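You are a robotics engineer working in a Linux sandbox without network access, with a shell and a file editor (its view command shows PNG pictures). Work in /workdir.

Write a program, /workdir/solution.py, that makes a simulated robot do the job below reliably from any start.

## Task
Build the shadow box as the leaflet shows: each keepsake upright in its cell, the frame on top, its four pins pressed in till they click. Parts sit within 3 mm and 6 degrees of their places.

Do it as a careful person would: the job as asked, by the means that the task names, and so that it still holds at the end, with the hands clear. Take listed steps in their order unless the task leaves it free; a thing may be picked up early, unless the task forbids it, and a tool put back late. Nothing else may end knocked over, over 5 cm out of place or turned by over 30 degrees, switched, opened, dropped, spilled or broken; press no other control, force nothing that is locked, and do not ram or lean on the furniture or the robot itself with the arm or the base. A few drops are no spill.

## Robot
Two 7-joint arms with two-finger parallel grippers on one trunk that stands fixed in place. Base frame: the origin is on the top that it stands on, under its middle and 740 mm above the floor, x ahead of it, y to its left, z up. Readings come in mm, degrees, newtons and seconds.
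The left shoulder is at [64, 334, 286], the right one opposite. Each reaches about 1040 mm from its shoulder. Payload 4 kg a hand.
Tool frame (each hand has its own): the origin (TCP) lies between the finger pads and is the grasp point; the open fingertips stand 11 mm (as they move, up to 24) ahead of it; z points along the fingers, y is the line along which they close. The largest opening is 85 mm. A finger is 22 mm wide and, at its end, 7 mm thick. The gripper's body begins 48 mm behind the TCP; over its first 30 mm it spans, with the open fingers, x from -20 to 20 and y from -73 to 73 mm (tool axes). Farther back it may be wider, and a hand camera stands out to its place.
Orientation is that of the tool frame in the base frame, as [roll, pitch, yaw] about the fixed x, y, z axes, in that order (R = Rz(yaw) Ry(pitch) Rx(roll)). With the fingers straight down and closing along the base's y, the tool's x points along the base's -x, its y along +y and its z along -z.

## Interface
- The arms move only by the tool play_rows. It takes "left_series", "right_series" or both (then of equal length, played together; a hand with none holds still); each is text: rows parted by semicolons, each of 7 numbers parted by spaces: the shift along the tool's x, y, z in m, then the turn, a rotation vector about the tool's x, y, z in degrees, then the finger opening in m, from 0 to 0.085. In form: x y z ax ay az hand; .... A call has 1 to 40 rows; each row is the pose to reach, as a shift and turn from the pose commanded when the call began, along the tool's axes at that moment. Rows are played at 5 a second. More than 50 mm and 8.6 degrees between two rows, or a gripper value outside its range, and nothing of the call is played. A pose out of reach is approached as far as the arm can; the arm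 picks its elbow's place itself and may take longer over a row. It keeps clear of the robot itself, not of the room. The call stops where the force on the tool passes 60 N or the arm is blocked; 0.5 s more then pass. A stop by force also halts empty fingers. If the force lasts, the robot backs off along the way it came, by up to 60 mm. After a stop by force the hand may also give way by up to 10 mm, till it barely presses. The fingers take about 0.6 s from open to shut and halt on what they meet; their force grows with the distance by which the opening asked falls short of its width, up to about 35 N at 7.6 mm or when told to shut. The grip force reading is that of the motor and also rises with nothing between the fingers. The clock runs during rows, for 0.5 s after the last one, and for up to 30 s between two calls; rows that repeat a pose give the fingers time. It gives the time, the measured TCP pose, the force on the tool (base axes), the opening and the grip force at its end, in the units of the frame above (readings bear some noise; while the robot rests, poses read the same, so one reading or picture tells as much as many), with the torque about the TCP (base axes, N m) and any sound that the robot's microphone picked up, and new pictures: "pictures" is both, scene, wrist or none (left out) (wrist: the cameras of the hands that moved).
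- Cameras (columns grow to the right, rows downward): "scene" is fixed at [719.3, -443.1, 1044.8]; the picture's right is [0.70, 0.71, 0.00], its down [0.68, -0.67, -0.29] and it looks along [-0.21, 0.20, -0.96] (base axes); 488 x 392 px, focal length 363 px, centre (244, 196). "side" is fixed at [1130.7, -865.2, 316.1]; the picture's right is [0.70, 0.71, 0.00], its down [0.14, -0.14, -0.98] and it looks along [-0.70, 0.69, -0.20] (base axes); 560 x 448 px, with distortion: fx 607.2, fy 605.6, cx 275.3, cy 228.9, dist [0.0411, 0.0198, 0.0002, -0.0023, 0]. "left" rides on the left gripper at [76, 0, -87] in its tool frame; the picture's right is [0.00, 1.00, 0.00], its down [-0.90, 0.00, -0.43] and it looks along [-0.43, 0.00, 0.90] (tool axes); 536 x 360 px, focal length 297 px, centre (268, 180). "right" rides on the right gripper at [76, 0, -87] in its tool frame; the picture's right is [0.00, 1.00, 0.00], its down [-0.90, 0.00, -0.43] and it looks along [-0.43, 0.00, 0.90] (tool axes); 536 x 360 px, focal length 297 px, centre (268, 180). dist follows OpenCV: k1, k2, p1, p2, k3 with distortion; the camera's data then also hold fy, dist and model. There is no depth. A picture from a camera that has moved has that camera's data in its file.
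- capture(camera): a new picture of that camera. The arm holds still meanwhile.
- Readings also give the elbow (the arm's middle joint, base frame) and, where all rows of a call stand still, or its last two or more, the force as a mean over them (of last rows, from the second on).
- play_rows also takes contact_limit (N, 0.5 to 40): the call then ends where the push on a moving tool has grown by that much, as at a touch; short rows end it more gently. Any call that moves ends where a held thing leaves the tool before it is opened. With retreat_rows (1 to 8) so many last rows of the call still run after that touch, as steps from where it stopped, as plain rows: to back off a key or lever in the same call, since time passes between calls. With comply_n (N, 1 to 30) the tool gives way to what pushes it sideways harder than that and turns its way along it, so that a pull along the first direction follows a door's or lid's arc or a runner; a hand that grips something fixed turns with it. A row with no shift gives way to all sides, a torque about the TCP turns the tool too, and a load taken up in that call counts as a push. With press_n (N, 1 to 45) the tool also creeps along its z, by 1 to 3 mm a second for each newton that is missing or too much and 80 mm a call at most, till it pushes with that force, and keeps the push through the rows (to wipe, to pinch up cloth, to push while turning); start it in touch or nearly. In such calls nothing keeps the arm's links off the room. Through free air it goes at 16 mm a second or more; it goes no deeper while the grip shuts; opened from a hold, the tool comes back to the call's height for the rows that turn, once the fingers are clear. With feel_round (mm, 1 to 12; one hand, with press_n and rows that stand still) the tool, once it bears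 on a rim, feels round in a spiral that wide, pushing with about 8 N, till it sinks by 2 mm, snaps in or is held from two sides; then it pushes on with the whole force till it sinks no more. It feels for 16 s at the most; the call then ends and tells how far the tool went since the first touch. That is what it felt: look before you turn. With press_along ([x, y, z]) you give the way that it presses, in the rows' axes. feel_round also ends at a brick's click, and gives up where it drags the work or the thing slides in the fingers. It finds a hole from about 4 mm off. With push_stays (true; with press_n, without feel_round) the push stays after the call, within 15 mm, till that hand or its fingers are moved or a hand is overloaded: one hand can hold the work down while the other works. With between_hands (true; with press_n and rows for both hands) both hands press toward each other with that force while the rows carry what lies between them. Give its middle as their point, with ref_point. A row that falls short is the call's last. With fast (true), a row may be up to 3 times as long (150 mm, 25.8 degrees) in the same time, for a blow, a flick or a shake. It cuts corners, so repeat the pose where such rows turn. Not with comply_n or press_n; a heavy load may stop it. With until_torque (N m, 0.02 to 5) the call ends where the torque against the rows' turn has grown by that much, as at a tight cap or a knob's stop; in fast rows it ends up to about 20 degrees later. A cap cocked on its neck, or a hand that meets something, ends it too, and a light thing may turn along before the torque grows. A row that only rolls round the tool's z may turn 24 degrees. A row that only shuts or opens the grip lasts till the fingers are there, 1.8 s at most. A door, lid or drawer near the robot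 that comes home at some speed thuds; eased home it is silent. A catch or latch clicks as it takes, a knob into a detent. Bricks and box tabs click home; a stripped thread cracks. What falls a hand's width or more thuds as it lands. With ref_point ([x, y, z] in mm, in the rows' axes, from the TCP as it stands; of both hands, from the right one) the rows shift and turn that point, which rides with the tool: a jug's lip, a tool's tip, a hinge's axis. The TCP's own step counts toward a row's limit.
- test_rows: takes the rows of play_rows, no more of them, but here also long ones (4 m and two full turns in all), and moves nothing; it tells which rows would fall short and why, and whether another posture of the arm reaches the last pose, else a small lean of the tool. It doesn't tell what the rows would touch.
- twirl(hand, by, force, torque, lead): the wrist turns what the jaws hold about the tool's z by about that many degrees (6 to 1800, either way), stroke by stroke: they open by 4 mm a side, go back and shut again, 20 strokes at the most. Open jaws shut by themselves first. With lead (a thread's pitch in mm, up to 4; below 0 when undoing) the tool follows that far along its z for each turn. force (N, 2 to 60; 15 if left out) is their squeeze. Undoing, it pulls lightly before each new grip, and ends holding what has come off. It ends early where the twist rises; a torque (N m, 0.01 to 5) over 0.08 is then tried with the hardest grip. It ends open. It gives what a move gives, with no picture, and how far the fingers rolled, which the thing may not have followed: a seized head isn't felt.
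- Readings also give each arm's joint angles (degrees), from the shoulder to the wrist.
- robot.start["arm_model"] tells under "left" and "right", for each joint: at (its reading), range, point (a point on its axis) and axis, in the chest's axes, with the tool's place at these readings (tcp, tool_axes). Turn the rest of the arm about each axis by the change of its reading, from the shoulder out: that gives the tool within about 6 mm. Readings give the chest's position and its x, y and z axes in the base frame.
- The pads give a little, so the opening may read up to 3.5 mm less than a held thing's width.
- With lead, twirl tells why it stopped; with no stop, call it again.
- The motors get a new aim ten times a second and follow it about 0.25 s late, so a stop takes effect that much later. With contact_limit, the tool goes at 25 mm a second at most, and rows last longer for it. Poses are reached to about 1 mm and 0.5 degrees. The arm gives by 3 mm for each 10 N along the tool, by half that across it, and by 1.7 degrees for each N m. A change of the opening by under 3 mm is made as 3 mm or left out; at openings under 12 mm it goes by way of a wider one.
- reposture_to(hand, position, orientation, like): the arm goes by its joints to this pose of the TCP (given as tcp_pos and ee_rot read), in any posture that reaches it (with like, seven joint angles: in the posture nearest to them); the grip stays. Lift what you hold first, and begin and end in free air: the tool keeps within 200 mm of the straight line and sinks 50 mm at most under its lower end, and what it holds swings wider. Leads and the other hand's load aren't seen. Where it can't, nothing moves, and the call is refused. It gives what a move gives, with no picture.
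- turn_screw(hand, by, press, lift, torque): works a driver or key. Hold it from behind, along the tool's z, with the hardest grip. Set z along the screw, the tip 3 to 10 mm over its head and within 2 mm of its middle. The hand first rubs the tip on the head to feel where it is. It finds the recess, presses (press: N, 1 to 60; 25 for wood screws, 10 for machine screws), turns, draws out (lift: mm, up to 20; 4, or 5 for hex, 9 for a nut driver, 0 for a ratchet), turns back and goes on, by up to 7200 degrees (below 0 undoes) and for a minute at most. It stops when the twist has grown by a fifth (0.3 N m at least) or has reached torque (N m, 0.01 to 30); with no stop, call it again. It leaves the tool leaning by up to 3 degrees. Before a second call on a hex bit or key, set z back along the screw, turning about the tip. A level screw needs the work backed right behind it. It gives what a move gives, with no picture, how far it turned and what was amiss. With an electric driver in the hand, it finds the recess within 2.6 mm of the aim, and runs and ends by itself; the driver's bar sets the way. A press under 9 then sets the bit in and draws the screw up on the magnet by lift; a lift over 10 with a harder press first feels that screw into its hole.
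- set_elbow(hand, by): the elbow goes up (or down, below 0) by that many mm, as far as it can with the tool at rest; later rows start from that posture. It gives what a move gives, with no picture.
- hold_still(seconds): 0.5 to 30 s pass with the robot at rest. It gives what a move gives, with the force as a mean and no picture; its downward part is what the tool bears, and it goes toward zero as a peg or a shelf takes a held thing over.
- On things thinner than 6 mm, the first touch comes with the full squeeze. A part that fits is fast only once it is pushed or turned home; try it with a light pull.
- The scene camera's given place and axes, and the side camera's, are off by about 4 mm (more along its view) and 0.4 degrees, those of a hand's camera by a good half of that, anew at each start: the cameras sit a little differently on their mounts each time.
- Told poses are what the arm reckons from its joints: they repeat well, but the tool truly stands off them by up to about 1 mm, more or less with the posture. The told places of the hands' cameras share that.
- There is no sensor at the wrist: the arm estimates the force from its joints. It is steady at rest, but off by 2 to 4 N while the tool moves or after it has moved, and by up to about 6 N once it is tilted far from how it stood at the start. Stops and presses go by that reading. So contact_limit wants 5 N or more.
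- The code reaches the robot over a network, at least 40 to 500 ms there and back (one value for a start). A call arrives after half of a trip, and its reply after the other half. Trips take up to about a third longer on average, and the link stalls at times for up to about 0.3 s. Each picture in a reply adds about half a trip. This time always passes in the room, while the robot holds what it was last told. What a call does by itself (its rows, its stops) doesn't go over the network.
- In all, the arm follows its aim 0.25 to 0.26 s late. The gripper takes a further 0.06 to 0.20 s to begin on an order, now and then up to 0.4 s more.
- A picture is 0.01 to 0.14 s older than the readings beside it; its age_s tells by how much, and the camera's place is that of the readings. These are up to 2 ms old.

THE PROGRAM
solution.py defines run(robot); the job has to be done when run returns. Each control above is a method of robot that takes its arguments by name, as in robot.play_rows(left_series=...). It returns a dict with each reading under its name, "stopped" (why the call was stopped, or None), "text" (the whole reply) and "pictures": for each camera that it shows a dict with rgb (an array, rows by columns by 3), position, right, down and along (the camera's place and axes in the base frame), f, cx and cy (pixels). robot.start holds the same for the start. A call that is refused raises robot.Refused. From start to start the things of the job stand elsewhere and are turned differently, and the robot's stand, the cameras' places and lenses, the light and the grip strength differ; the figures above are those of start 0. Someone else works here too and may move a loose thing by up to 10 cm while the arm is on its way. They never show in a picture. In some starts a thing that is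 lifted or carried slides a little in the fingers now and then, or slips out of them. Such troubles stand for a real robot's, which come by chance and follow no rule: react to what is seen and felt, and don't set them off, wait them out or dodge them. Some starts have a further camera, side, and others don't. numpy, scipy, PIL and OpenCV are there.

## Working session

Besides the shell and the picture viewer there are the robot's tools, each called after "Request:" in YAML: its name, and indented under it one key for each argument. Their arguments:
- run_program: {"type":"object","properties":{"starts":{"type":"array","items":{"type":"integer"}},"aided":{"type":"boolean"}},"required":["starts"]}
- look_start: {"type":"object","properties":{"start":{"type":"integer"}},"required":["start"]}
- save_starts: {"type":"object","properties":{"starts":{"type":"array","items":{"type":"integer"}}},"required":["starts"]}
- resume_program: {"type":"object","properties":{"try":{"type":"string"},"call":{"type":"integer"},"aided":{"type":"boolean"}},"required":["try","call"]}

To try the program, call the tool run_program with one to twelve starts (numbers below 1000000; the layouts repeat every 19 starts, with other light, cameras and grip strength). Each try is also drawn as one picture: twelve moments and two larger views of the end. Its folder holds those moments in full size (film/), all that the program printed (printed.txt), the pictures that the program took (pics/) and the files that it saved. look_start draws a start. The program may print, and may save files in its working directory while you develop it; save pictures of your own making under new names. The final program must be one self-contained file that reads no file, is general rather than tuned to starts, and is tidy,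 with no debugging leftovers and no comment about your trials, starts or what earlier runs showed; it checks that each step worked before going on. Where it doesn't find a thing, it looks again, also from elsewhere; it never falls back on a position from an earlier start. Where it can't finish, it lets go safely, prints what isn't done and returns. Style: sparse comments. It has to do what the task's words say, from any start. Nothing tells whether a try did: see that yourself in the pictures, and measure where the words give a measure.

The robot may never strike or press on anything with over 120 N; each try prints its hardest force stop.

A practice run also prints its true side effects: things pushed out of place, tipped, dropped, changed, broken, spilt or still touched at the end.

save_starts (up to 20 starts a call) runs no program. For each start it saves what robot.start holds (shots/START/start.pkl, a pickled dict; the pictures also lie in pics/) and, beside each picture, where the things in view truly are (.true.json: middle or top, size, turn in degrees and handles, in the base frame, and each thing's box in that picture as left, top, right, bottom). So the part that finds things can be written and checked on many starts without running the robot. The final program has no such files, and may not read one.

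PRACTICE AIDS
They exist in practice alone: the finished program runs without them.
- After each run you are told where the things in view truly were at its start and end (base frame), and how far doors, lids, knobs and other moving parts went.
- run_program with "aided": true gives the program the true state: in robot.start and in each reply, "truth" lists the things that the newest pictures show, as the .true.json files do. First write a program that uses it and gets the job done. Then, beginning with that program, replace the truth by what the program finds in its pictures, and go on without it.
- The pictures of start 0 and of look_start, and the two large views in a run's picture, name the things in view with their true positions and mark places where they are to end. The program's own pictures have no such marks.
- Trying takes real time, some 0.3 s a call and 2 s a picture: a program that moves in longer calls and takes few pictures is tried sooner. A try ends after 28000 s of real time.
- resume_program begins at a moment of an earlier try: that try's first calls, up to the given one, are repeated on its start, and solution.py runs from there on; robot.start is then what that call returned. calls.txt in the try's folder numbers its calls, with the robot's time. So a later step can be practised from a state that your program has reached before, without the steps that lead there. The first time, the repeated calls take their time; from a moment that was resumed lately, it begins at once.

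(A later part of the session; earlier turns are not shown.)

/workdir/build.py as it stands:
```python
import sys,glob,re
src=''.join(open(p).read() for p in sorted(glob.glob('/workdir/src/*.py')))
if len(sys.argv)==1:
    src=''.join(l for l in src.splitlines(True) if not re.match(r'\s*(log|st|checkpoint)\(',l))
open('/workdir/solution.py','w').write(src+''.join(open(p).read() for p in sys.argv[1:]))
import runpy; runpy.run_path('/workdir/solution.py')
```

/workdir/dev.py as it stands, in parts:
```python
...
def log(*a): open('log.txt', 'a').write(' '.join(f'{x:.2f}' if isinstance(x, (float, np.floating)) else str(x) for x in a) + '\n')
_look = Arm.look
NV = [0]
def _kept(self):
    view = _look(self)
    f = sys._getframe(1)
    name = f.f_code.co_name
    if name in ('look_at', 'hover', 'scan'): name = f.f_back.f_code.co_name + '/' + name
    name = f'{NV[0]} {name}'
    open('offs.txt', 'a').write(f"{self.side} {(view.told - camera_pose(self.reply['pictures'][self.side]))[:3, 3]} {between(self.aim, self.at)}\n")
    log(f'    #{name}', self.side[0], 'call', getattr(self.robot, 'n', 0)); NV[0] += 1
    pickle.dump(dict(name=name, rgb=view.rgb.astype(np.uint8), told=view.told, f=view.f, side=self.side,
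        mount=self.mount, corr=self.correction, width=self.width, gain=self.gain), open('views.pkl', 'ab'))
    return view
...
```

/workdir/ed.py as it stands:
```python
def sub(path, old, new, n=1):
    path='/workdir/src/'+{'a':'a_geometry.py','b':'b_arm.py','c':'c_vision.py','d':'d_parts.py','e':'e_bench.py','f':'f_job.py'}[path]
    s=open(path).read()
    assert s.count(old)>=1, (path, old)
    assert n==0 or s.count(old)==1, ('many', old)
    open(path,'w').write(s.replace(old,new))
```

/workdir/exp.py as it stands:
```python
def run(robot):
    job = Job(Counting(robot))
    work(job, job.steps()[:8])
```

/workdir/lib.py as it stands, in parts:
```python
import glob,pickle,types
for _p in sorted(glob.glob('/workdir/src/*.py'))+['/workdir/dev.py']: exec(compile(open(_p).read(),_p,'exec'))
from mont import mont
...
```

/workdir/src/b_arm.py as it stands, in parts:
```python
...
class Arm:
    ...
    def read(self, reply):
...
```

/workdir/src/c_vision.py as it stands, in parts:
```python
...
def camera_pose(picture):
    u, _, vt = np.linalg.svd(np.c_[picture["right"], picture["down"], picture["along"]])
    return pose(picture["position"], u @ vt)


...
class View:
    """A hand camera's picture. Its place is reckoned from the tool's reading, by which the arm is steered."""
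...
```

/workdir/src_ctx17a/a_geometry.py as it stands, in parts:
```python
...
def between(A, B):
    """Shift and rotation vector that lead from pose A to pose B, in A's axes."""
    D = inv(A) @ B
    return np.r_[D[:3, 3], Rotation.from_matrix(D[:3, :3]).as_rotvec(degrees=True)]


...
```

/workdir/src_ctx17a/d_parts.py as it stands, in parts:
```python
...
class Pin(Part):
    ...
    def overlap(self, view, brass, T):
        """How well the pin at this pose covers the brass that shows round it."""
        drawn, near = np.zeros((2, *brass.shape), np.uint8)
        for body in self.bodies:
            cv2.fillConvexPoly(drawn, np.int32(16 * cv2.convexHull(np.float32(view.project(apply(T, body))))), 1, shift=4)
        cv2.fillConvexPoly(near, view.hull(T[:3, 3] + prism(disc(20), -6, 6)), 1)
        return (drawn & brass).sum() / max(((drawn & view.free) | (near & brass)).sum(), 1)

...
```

Request:
run_program:
  starts: [129,137]

```text
start 129: the program crashed; ended at 18 s after 6 calls; force stops 0; side effects: none; picture: runs/134_start129/film.png
truly, at the start (base frame, mm): keepsake case middle [505.0, -192.0, 18.0], turned 0.0 degrees; lighthouse tile middle [248.0, -205.0, 19.0], turned -3.0 degrees; star tile middle [441.0, -56.0, 9.0], turned -45.0 degrees; boat tile middle [163.0, -282.0, 18.0], turned 3.0 degrees; compass tile middle [163.0, -128.0, 17.0], turned -1.0 degrees; heart tile middle [355.0, -320.0, 17.0], turned -25.0 degrees; bottle tile middle [226.0, 29.0, 10.0], turned 173.0 degrees; house tile middle [248.0, -282.0, 18.0], turned 1.0 degrees; photo tile middle [328.0, -169.0, 17.0], turned -53.0 degrees; spool tile middle [163.0, -205.0, 20.0], turned 0.0 degrees; long divider middle [735.0, -314.0, 17.0], turned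 -4.0 degrees; short divider middle [740.0, -248.0, 17.0], turned -4.0 degrees; long divider middle [738.0, -281.0, 17.0], turned -4.0 degrees; short divider middle [742.0, -215.0, 17.0], turned -4.0 degrees; glazed frame middle [749.0, -104.0, 20.0], turned -4.0 degrees; corner pin middle [221.0, -74.0, 14.0], turned -121.0 degrees
truly, at the end (base frame, mm): keepsake case middle [505.0, -192.0, 18.0], turned 0.0 degrees; lighthouse tile middle [248.0, -205.0, 19.0], turned -3.0 degrees; star tile middle [441.0, -56.0, 9.0], turned -45.0 degrees; boat tile middle [163.0, -282.0, 18.0], turned 3.0 degrees; compass tile middle [163.0, -128.0, 17.0], turned -1.0 degrees; heart tile middle [355.0, -320.0, 17.0], turned -25.0 degrees; bottle tile middle [226.0, 29.0, 10.0], turned 173.0 degrees; house tile middle [248.0, -282.0, 18.0], turned 1.0 degrees; photo tile middle [328.0, -169.0, 17.0], turned -53.0 degrees; spool tile middle [163.0, -205.0, 20.0], turned 0.0 degrees; long divider middle [735.0, -314.0, 17.0], turned -4.0 degrees; short divider middle [740.0, -248.0, 17.0], turned -4.0 degrees; long divider middle [738.0, -281.0, 17.0], turned -4.0 degrees; short divider middle [742.0, -215.0, 17.0], turned -4.0 degrees; glazed frame middle [749.0, -104.0, 20.0], turned -4.0 degrees; corner pin middle [221.0, -74.0, 14.0], turned -121.0 degrees
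Traceback (most recent call last):
  File "solution.py", line 2251, in run
    work(job, job.steps()[:8])
    ~~~~^^^^^^^^^^^^^^^^^^^^^^
  File "solution.py", line 2173, in work
    if succeeds(robot, *steps[0]):
       ~~~~~~~~^^^^^^^^^^^^^^^^^^
  File "solution.py", line 2161, in succeeds
    task()
    ~~~~^^
  File "solution.py", line 1471, in begin
    self.find_case()
    ~~~~~~~~~~~~~~^^
  File "solution.py", line 1292, in find_case
    for _ in self.scan():
             ~~~~~~~~~^^
  File "solution.py", line 1242, in scan
    self.views[k] = arm.look()
                    ~~~~~~~~^^
  File "solution.py", line 2196, in _kept
    view = _look(self)
  File "solution.py", line 354, in look
    self.read(self.robot.capture(camera=self.side))
    ~~~~~~~~~^^^^^^^^^^^^^^^^^^^^^^^^^^^^^^^^^^^^^^
  File "solution.py", line 2209, in _traced
    _read(self, reply)
    ~~~~~^^^^^^^^^^^^^
  File "solution.py", line 201, in read
    axes = Rotation.from_euler("xyz", reply[side + "_ee_rot"], degrees=True).as_matrix()
                                      ~~~~~^^^^^^^^^^^^^^^^^^
KeyError: 'right_ee_rot'

start 137: the program crashed; ended at 18 s after 6 calls; force stops 0; side effects: none; picture: runs/134_start137/film.png
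truly, at the start (base frame, mm): keepsake case middle [494.0, -288.0, 18.0], turned 0.0 degrees; lighthouse tile middle [248.0, -205.0, 19.0], turned -3.0 degrees; star tile middle [503.0, -97.0, 9.0], turned -178.0 degrees; boat tile middle [177.0, -282.0, 18.0], turned 97.0 degrees; compass tile middle [147.0, -110.0, 17.0], turned -112.0 degrees; heart tile middle [342.0, -300.0, 18.0], turned 28.0 degrees; bottle tile middle [195.0, 38.0, 10.0], turned 129.0 degrees; house tile middle [248.0, -282.0, 18.0], turned 1.0 degrees; photo tile middle [333.0, -205.0, 17.0], turned -3.0 degrees; spool tile middle [163.0, -205.0, 20.0], turned 0.0 degrees; long divider middle [736.0, -318.0, 17.0], turned -1.0 degrees; short divider middle [737.0, -252.0, 17.0], turned -1.0 degrees; long divider middle [736.0, -285.0, 17.0], turned -1.0 degrees; short divider middle [737.0, -219.0, 17.0], turned -1.0 degrees; glazed frame middle [740.0, -108.0, 20.0], turned -1.0 degrees; corner pin middle [217.0, -76.0, 15.0], turned 33.0 degrees
truly, at the end (base frame, mm): keepsake case middle [494.0, -288.0, 18.0], turned 0.0 degrees; lighthouse tile middle [248.0, -205.0, 19.0], turned -3.0 degrees; star tile middle [503.0, -97.0, 9.0], turned -178.0 degrees; boat tile middle [177.0, -282.0, 18.0], turned 97.0 degrees; compass tile middle [147.0, -110.0, 17.0], turned -112.0 degrees; heart tile middle [342.0, -300.0, 18.0], turned 28.0 degrees; bottle tile middle [195.0, 38.0, 10.0], turned 129.0 degrees; house tile middle [248.0, -282.0, 18.0], turned 1.0 degrees; photo tile middle [333.0, -205.0, 17.0], turned -3.0 degrees; spool tile middle [163.0, -205.0, 20.0], turned 0.0 degrees; long divider middle [736.0, -318.0, 17.0], turned -1.0 degrees; short divider middle [737.0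, -252.0, 17.0], turned -1.0 degrees; long divider middle [736.0, -285.0, 17.0], turned -1.0 degrees; short divider middle [737.0, -219.0, 17.0], turned -1.0 degrees; glazed frame middle [740.0, -108.0, 20.0], turned -1.0 degrees; corner pin middle [217.0, -76.0, 15.0], turned 33.0 degrees
Traceback (most recent call last):
  File "solution.py", line 2251, in run
    work(job, job.steps()[:8])
    ~~~~^^^^^^^^^^^^^^^^^^^^^^
  File "solution.py", line 2173, in work
    if succeeds(robot, *steps[0]):
       ~~~~~~~~^^^^^^^^^^^^^^^^^^
  File "solution.py", line 2161, in succeeds
    task()
    ~~~~^^
  File "solution.py", line 1471, in begin
    self.find_case()
    ~~~~~~~~~~~~~~^^
  File "solution.py", line 1292, in find_case
    for _ in self.scan():
             ~~~~~~~~~^^
  File "solution.py", line 1242, in scan
    self.views[k] = arm.look()
                    ~~~~~~~~^^
  File "solution.py", line 2196, in _kept
    view = _look(self)
  File "solution.py", line 354, in look
    self.read(self.robot.capture(camera=self.side))
    ~~~~~~~~~^^^^^^^^^^^^^^^^^^^^^^^^^^^^^^^^^^^^^^
  File "solution.py", line 2209, in _traced
    _read(self, reply)
    ~~~~~^^^^^^^^^^^^^
  File "solution.py", line 201, in read
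    axes = Rotation.from_euler("xyz", reply[side + "_ee_rot"], degrees=True).as_matrix()
                                      ~~~~~^^^^^^^^^^^^^^^^^^
KeyError: 'right_ee_rot'
```

```bash
cd /workdir && cat > e47.py <<'EOF'
from ed import sub
sub('b', '''        self.read(self.robot.capture(camera=self.side))
        return View(self.reply["pictures"][self.side], self)
''', '''        self.read(self.robot.hold_still(seconds=0.5))
        return View(self.robot.capture(camera=self.side)["pictures"][self.side], self)
''')
EOF
python3 e47.py; python3 - <<'EOF'
s=open('/workdir/dev.py').read()
s=s.replace("""    open('offs.txt', 'a').write(f"{self.side} {(view.told - camera_pose(self.reply['pictures'][self.side]))[:3, 3]} {between(self.aim, self.at)}\\n")
""","")
s=s.replace("""_look = Arm.look
""","""_look = Arm.look
_vinit = View.__init__
def _vi(self, picture, arm):
    _vinit(self, picture, arm)
    if hasattr(arm, 'robot'): open('offs.txt', 'a').write(f"{arm.side} {(self.told - camera_pose(picture))[:3, 3] + 0 * arm.at[:3, 3]} {between(arm.aim, arm.at)} {arm.at[:3, 0]}\\n")
View.__init__ = _vi
""")
open('/workdir/dev.py','w').write(s)
EOF
python3 build.py dev.py exp.py
```

```text
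(no output)
```

Request:
run_program:
  starts: [129,137]

```text
start 129: the program ran to its end; ended at 325 s after 178 calls; force stops 0; side effects: none; picture: runs/135_start129/film.png
truly, at the start (base frame, mm): keepsake case middle [505.0, -192.0, 18.0], turned 0.0 degrees; lighthouse tile middle [248.0, -205.0, 19.0], turned -3.0 degrees; star tile middle [441.0, -56.0, 9.0], turned -45.0 degrees; boat tile middle [163.0, -282.0, 18.0], turned 3.0 degrees; compass tile middle [163.0, -128.0, 17.0], turned -1.0 degrees; heart tile middle [355.0, -320.0, 17.0], turned -25.0 degrees; bottle tile middle [226.0, 29.0, 10.0], turned 173.0 degrees; house tile middle [248.0, -282.0, 18.0], turned 1.0 degrees; photo tile middle [328.0, -169.0, 17.0], turned -53.0 degrees; spool tile middle [163.0, -205.0, 20.0], turned 0.0 degrees; long divider middle [735.0, -314.0, 17.0], turned -4.0 degrees; short divider middle [740.0, -248.0, 17.0], turned -4.0 degrees; long divider middle [738.0, -281.0, 17.0], turned -4.0 degrees; short divider middle [742.0, -215.0, 17.0], turned -4.0 degrees; glazed frame middle [749.0, -104.0, 20.0], turned -4.0 degrees; corner pin middle [221.0, -74.0, 14.0], turned -121.0 degrees
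truly, at the end (base frame, mm): 
The shadow box is built.

start 137: the program ran to its end; ended at 301 s after 179 calls; force stops 0; side effects: none; picture: runs/135_start137/film.png
truly, at the start (base frame, mm): keepsake case middle [494.0, -288.0, 18.0], turned 0.0 degrees; lighthouse tile middle [248.0, -205.0, 19.0], turned -3.0 degrees; star tile middle [503.0, -97.0, 9.0], turned -178.0 degrees; boat tile middle [177.0, -282.0, 18.0], turned 97.0 degrees; compass tile middle [147.0, -110.0, 17.0], turned -112.0 degrees; heart tile middle [342.0, -300.0, 18.0], turned 28.0 degrees; bottle tile middle [195.0, 38.0, 10.0], turned 129.0 degrees; house tile middle [248.0, -282.0, 18.0], turned 1.0 degrees; photo tile middle [333.0, -205.0, 17.0], turned -3.0 degrees; spool tile middle [163.0, -205.0, 20.0], turned 0.0 degrees; long divider middle [736.0, -318.0, 17.0], turned -1.0 degrees; short divider middle [737.0, -252.0, 17.0], turned -1.0 degrees; long divider middle [736.0, -285.0, 17.0], turned -1.0 degrees; short divider middle [737.0, -219.0, 17.0], turned -1.0 degrees; glazed frame middle [740.0, -108.0, 20.0], turned -1.0 degrees; corner pin middle [217.0, -76.0, 15.0], turned 33.0 degrees
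truly, at the end (base frame, mm): keepsake case middle [495.0, -288.0, 18.0], turned 2.0 degrees; lighthouse tile middle [248.0, -205.0, 19.0], turned -3.0 degrees; star tile middle [503.0, -97.0, 9.0], turned -178.0 degrees; boat tile middle [177.0, -282.0, 18.0], turned 97.0 degrees; compass tile middle [147.0, -110.0, 17.0], turned -112.0 degrees; heart tile middle [342.0, -300.0, 18.0], turned 28.0 degrees; bottle tile middle [195.0, 38.0, 10.0], turned 129.0 degrees; house tile middle [248.0, -282.0, 18.0], turned 1.0 degrees; photo tile middle [333.0, -205.0, 17.0], turned -3.0 degrees; spool tile middle [163.0, -205.0, 20.0], turned 0.0 degrees; long divider middle [496.0, -314.0, 19.0], turned 2.0 degrees; short divider middle [525.0, -288.0, 19.0], turned -88.0 degrees; long divider middle [494.0, -263.0, 19.0], turned 2.0 degrees; short divider middle [466.0, -290.0, 19.0], turned -88.0 degrees; glazed frame middle [740.0, -108.0, 20.0], turned -1.0 degrees; corner pin middle [217.0, -76.0, 15.0], turned 33.0 degrees
The shadow box is built.
```

```bash
cd /workdir && for r in 129 137; do echo == $r; grep "calibrated\|in hand\|entered\|down \|SETB\|on wall" runs/135_start$r/log.txt | sed -E 's/ +/ /g' | cut -c1-150; grep right runs/135_start$r/offs.txt | sed -n '8,22p'; done
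```

```text
== 129
calibrated [ 505.2 -192. 36. -0. 0. ] [ 0.82 0.92 4.94 -0.19 0.1 0.16] [(1.0, 0.1), (1.0, 0.08), (1.0, 0.05), (1.0, 0.06)]
calibrated [ 504.9 -192.1 36. -0.1 0. ] [ 1.87 1.81 -2.28 0.37 -0.02 0.09] [(1.0, 0.11), (1.0, 0.11), (1.0, 0.06), (1.0, 0.19)]
 on wall 0.2 at [ 512.7 -111.1 73.9] err [ 0.7 -0.3 0.3 -0. 0.2 -0.1] F [ 1.5 -2.1 -0.3] w 2.70 stopped in row 10 (right hand): the force on the tool 
 in hand [ 0.1 0.23 -0.06 -0. 0.03 -0.23] 0.91 30.00 2.70
 entered at [ 512.1 -165.1 69.5] err [ 0.4 -0.4 -0. -0.1 -0. 0.1] F [ 1.4 -2.3 -1.4] w 2.70 
 down -0.2 at [ 512.6 -165.9 43.3] err [ 1.5 -0.3 -1.4 -0.2 0.1 0.2] F [ 0.9 -3. 6. ] w 2.70 
 on wall -0.3 at [ 513.4 -272.7 73.4] err [ 1.4 0.7 0.5 -0. 0.1 0.1] F [ 0.9 -2.1 1.8] w 2.70 stopped in row 9 (right hand): the force on the tool cha
 in hand [ 0.13 0.19 -0.06 -0. 0.02 -0.18] 0.97 32.00 2.70
 entered at [ 513. -216.4 69. ] err [ 0.8 0.5 0.2 0.2 -0. 0.3] F [ 1.5 -0.4 -1.4] w 2.70 
 down -0.1 at [ 512.7 -216.6 42.8] err [ 1.2 -0. -1.4 0.2 -0. 0.3] F [ 1. -2.2 2.7] w 2.70 
 on wall 0.0 at [ 599. -185.6 73.7] err [-0.3 -0.4 -0.1 -0.2 0. -0.1] F [ 2.4 -2.3 0.6] w 2.70 stopped in row 10 (right hand): the force on the tool c
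 in hand [-0.14 -0.06 -0.05 -0. 0.02 -0.02] 0.88 29.99 2.70
 entered at [ 536.3 -185.3 69. ] err [-0.4 -0.1 0.1 0.1 -0. 0.1] F [ 2.9 -1.2 -0.7] w 2.70 
 down 0.2 at [ 536.2 -185.9 43.3] err [ 0.9 -0.7 -1.8 0. 0.1 0.2] F [ 1.8 -1.3 5.9] w 2.70 
 on wall -0.8 at [ 412.8 -184.5 72.9] err [-0.7 -0. -0.3 0. 0.1 -0.1] F [ 2.3 -1.1 0.2] w 2.70 stopped in row 9 (right hand): the force on the tool ch
 in hand [ 0.17 -0.05 -0.03 -0. 0.01 -0.04] 0.88 29.87 2.70
 entered at [ 478. -185.2 69.2] err [ 0.1 0.2 -0.6 -0.1 -0.1 0. ] F [ 3.1 -1. -0.2] w 2.70 
 down -0.0 at [ 477.8 -185.1 42.4] err [ 0.4 -0.3 -1.7 -0.1 -0. 0. ] F [3.1 0. 4.2] w 2.70 
right [ 0.21  1.49 -0.17] [ 0.1   0.22  0.03  0.    0.15 -0.11] [ 0.46 -0.89  0.  ]
right [-1.41  1.55 -0.22] [ 0.18 -0.08 -0.14  0.08  0.15  0.01] [ 0.77  0.58 -0.26]
right [-1.69  0.5  -0.31] [ 0.48 -0.11 -0.62 -0.02  0.    0.02] [ 0.    1.   -0.05]
right [-0.6   1.95 -0.02] [ 0.25 -0.23 -0.25  0.05  0.07 -0.01] [ 0.94 -0.06  0.34]
right [-1.09  1.78 -0.2 ] [-0.15 -0.26  0.02 -0.13  0.   -0.25] [0.94 0.   0.34]
right [-1.23  2.11 -0.58] [-0.01 -0.38  0.44 -0.   -0.   -0.  ] [ 0.93 -0.    0.36]
right [-1.33  0.3  -0.1 ] [-0.29  0.56  0.03  0.13 -0.1   0.05] [ 0.    1.   -0.05]
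right [-0.9   1.76 -0.38] [ 0.21  0.06  0.18 -0.09  0.15  0.11] [ 0.94 -0.06  0.35]
right [-0.99  1.74 -0.6 ] [ 0.13 -0.13  0.53 -0.04  0.01  0.1 ] [ 0.94 -0.    0.34]
right [-0.81  1.83 -0.27] [ 0.53  0.2   0.09 -0.01 -0.08  0.1 ] [ 0.94 -0.    0.35]
right [-1.34  0.37  0.01] [-0.23 -0.01 -0.38 -0.08  0.08 -0.05] [-0.    1.   -0.05]
right [-0.63  1.86 -0.29] [ 0.13  0.41 -0.21  0.09 -0.02  0.01] [ 0.94 -0.06  0.34]
right [ 0.43  1.43 -0.12] [ 0.01  0.08 -0.1  -0.04 -0.08 -0.07] [ 0.   -0.94  0.34]
right [ 0.66  1.3  -0.13] [-0.28 -0.32  0.59 -0.01 -0.   -0.11] [ 0.   -0.94  0.35]
right [-1.47  0.06  0.13] [-0.24 -0.44 -0.03 -0.07 -0.    0.17] [ 0.    1.   -0.05]
== 137
calibrated [ 494. -288.1 36. 0.1 0. ] [-0.98 -0.17 3.45 0.12 0.04 0.06] [(1.0, 0.16), (0.94, 0.05), (1.0, 0.08), (1.0, 0.16)]
calibrated [ 494. -287.5 36. 0.5 0. ] [ 0.57 3.73 3.01 -0.16 -0.12 0.03] [(0.99, 0.18), (1.0, 0.1), (0.99, 0.05), (0.96, 0.17)]
 on wall 0.2 at [ 500.8 -206.8 73.9] err [ 0.2 -0.1 0.1 -0. -0. 0. ] F [1.1 0.9 1.3] w 2.90 stopped in row 9 (right hand): the force on the tool chang
 in hand [ 0.48 0.43 -0.02 -0. 0.01 -0.25] 0.77 24.00 2.90
 entered at [ 500.8 -260.9 69.3] err [-0.1 -0.4 0.3 0. 0.2 -0.1] F [ 0.7 1. -0.7] w 2.90 
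 down -0.0 at [ 500.6 -262.1 43.1] err [ 0.3 0.1 -1.4 -0. 0.2 -0. ] F [0.2 0.6 4.5] w 2.90 
 on wall -0.9 at [ 503.4 -368.1 72.8] err [ 0.8 0.1 0.3 -0. 0.1 0.1] F [0.5 1.3 2. ] w 2.90 stopped in row 10 (right hand): the force on the tool chan
 in hand [ 0.13 0.4 -0.06 -0. 0.02 -0.19] 0.84 26.00 2.90
 entered at [ 502.7 -311.9 69. ] err [ 0.7 -0. -0.1 0.2 -0.1 -0.3] F [0.4 1.7 1.3] w 2.90 
 down -0.4 at [ 502.5 -312.9 42. ] err [ 0.8 0.3 -1. 0.2 -0. -0.3] F [0.6 0.2 2.8] w 2.90 
 on wall 0.4 at [ 587.9 -280.8 74.1] err [ 0.3 -0.5 0.1 -0.1 0. -0.1] F [0.7 1.7 1.9] w 2.90 stopped in row 10 (right hand): the force on the tool cha
 in hand [ 0.27 0.05 0. 0. -0. 0.1 ] 0.74 25.18 2.90
 entered at [ 524.6 -282.4 69.5] err [ 0.7 0.1 0.4 0. 0. -0.1] F [-0.5 1. 0.2] w 2.90 
 down -0.3 at [ 524.5 -281.8 43.2] err [ 0.7 -0.5 -1.3 0.1 0.1 0. ] F [ 0.9 -1.1 3.4] w 2.90 
 on wall -1.1 at [ 400.8 -286.2 72.6] err [ 0.8 0.3 0.3 -0.2 -0.1 -0.2] F [-0.3 -0.3 0.5] w 2.90 stopped in row 9 (right hand): the force on the tool 
 in hand [ 0.96 0.11 -0.03 0. 0.01 0.04] 0.72 24.36 2.90
 entered at [ 465.9 -282.8 68.1] err [-0.2 0.1 -0.1 -0.4 -0. -0.1] F [1.8 1.3 0. ] w 2.90 
 down -0.1 at [ 465.9 -283.7 41.7] err [ 1.2 -0.6 -1.2 0.1 -0. 0. ] F [ 2.5 -0.2 5.6] w 2.90 
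right [ 1.2   0.36 -0.17] [-0.1   0.08 -0.1  -0.15  0.15 -0.05] [ 0.27 -0.96  0.  ]
right [ 0.72  0.84 -0.49] [-0.53  0.38  0.14  0.01  0.    0.03] [ 0.87  0.42 -0.26]
right [-0.11  0.82 -0.13] [-0.22 -0.54 -0.52  0.06  0.15  0.17] [ 0.    1.   -0.05]
right [ 0.91  1.16 -0.04] [-0.3  -0.47  0.37 -0.05 -0.13 -0.22] [ 0.94 -0.01  0.34]
right [1.11 0.86 0.22] [-0.2   0.24  0.57 -0.01  0.    0.03] [0.94 0.01 0.34]
right [ 1.23  1.05 -0.08] [-0.14 -0.3  -0.01 -0.07 -0.08 -0.07] [0.94 0.01 0.35]
right [ 0.09  0.77 -0.18] [ 0.18  0.38 -0.94 -0.19 -0.08  0.15] [ 0.    1.   -0.05]
right [1.18 0.87 0.01] [ 0.34  0.02  0.09 -0.15  0.03  0.06] [ 0.94 -0.01  0.34]
right [ 1.27  0.73 -0.28] [ 0.46  0.09  0.09 -0.01 -0.06 -0.06] [0.94 0.01 0.34]
right [ 0.85  0.93 -0.1 ] [ 0.11  0.17  0.03 -0.04  0.1  -0.34] [0.94 0.02 0.35]
right [ 0.26  0.98 -0.39] [ 0.72  0.01 -0.17  0.1  -0.1   0.  ] [ 0.    1.   -0.05]
right [ 1.14  0.96 -0.11] [-0.41 -0.04  0.38 -0.07  0.05 -0.25] [ 0.94 -0.01  0.34]
right [ 1.02 -0.18 -0.01] [-0.04 -0.12 -0.04  0.02  0.03 -0.05] [ 0.02 -0.94  0.34]
right [ 1.11 -0.21 -0.41] [ 0.48  0.05  0.61 -0.04 -0.   -0.24] [ 0.03 -0.94  0.35]
right [ 0.1   0.91 -0.32] [ 0.05 -0.29 -0.11 -0.01 -0.15 -0.15] [-0.    1.   -0.06]
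```

```bash
cd /workdir && rm -rf src_ctx17a && cp -r src src_ctx17a
python3 build.py dev.py
```

```text
(no output)
```

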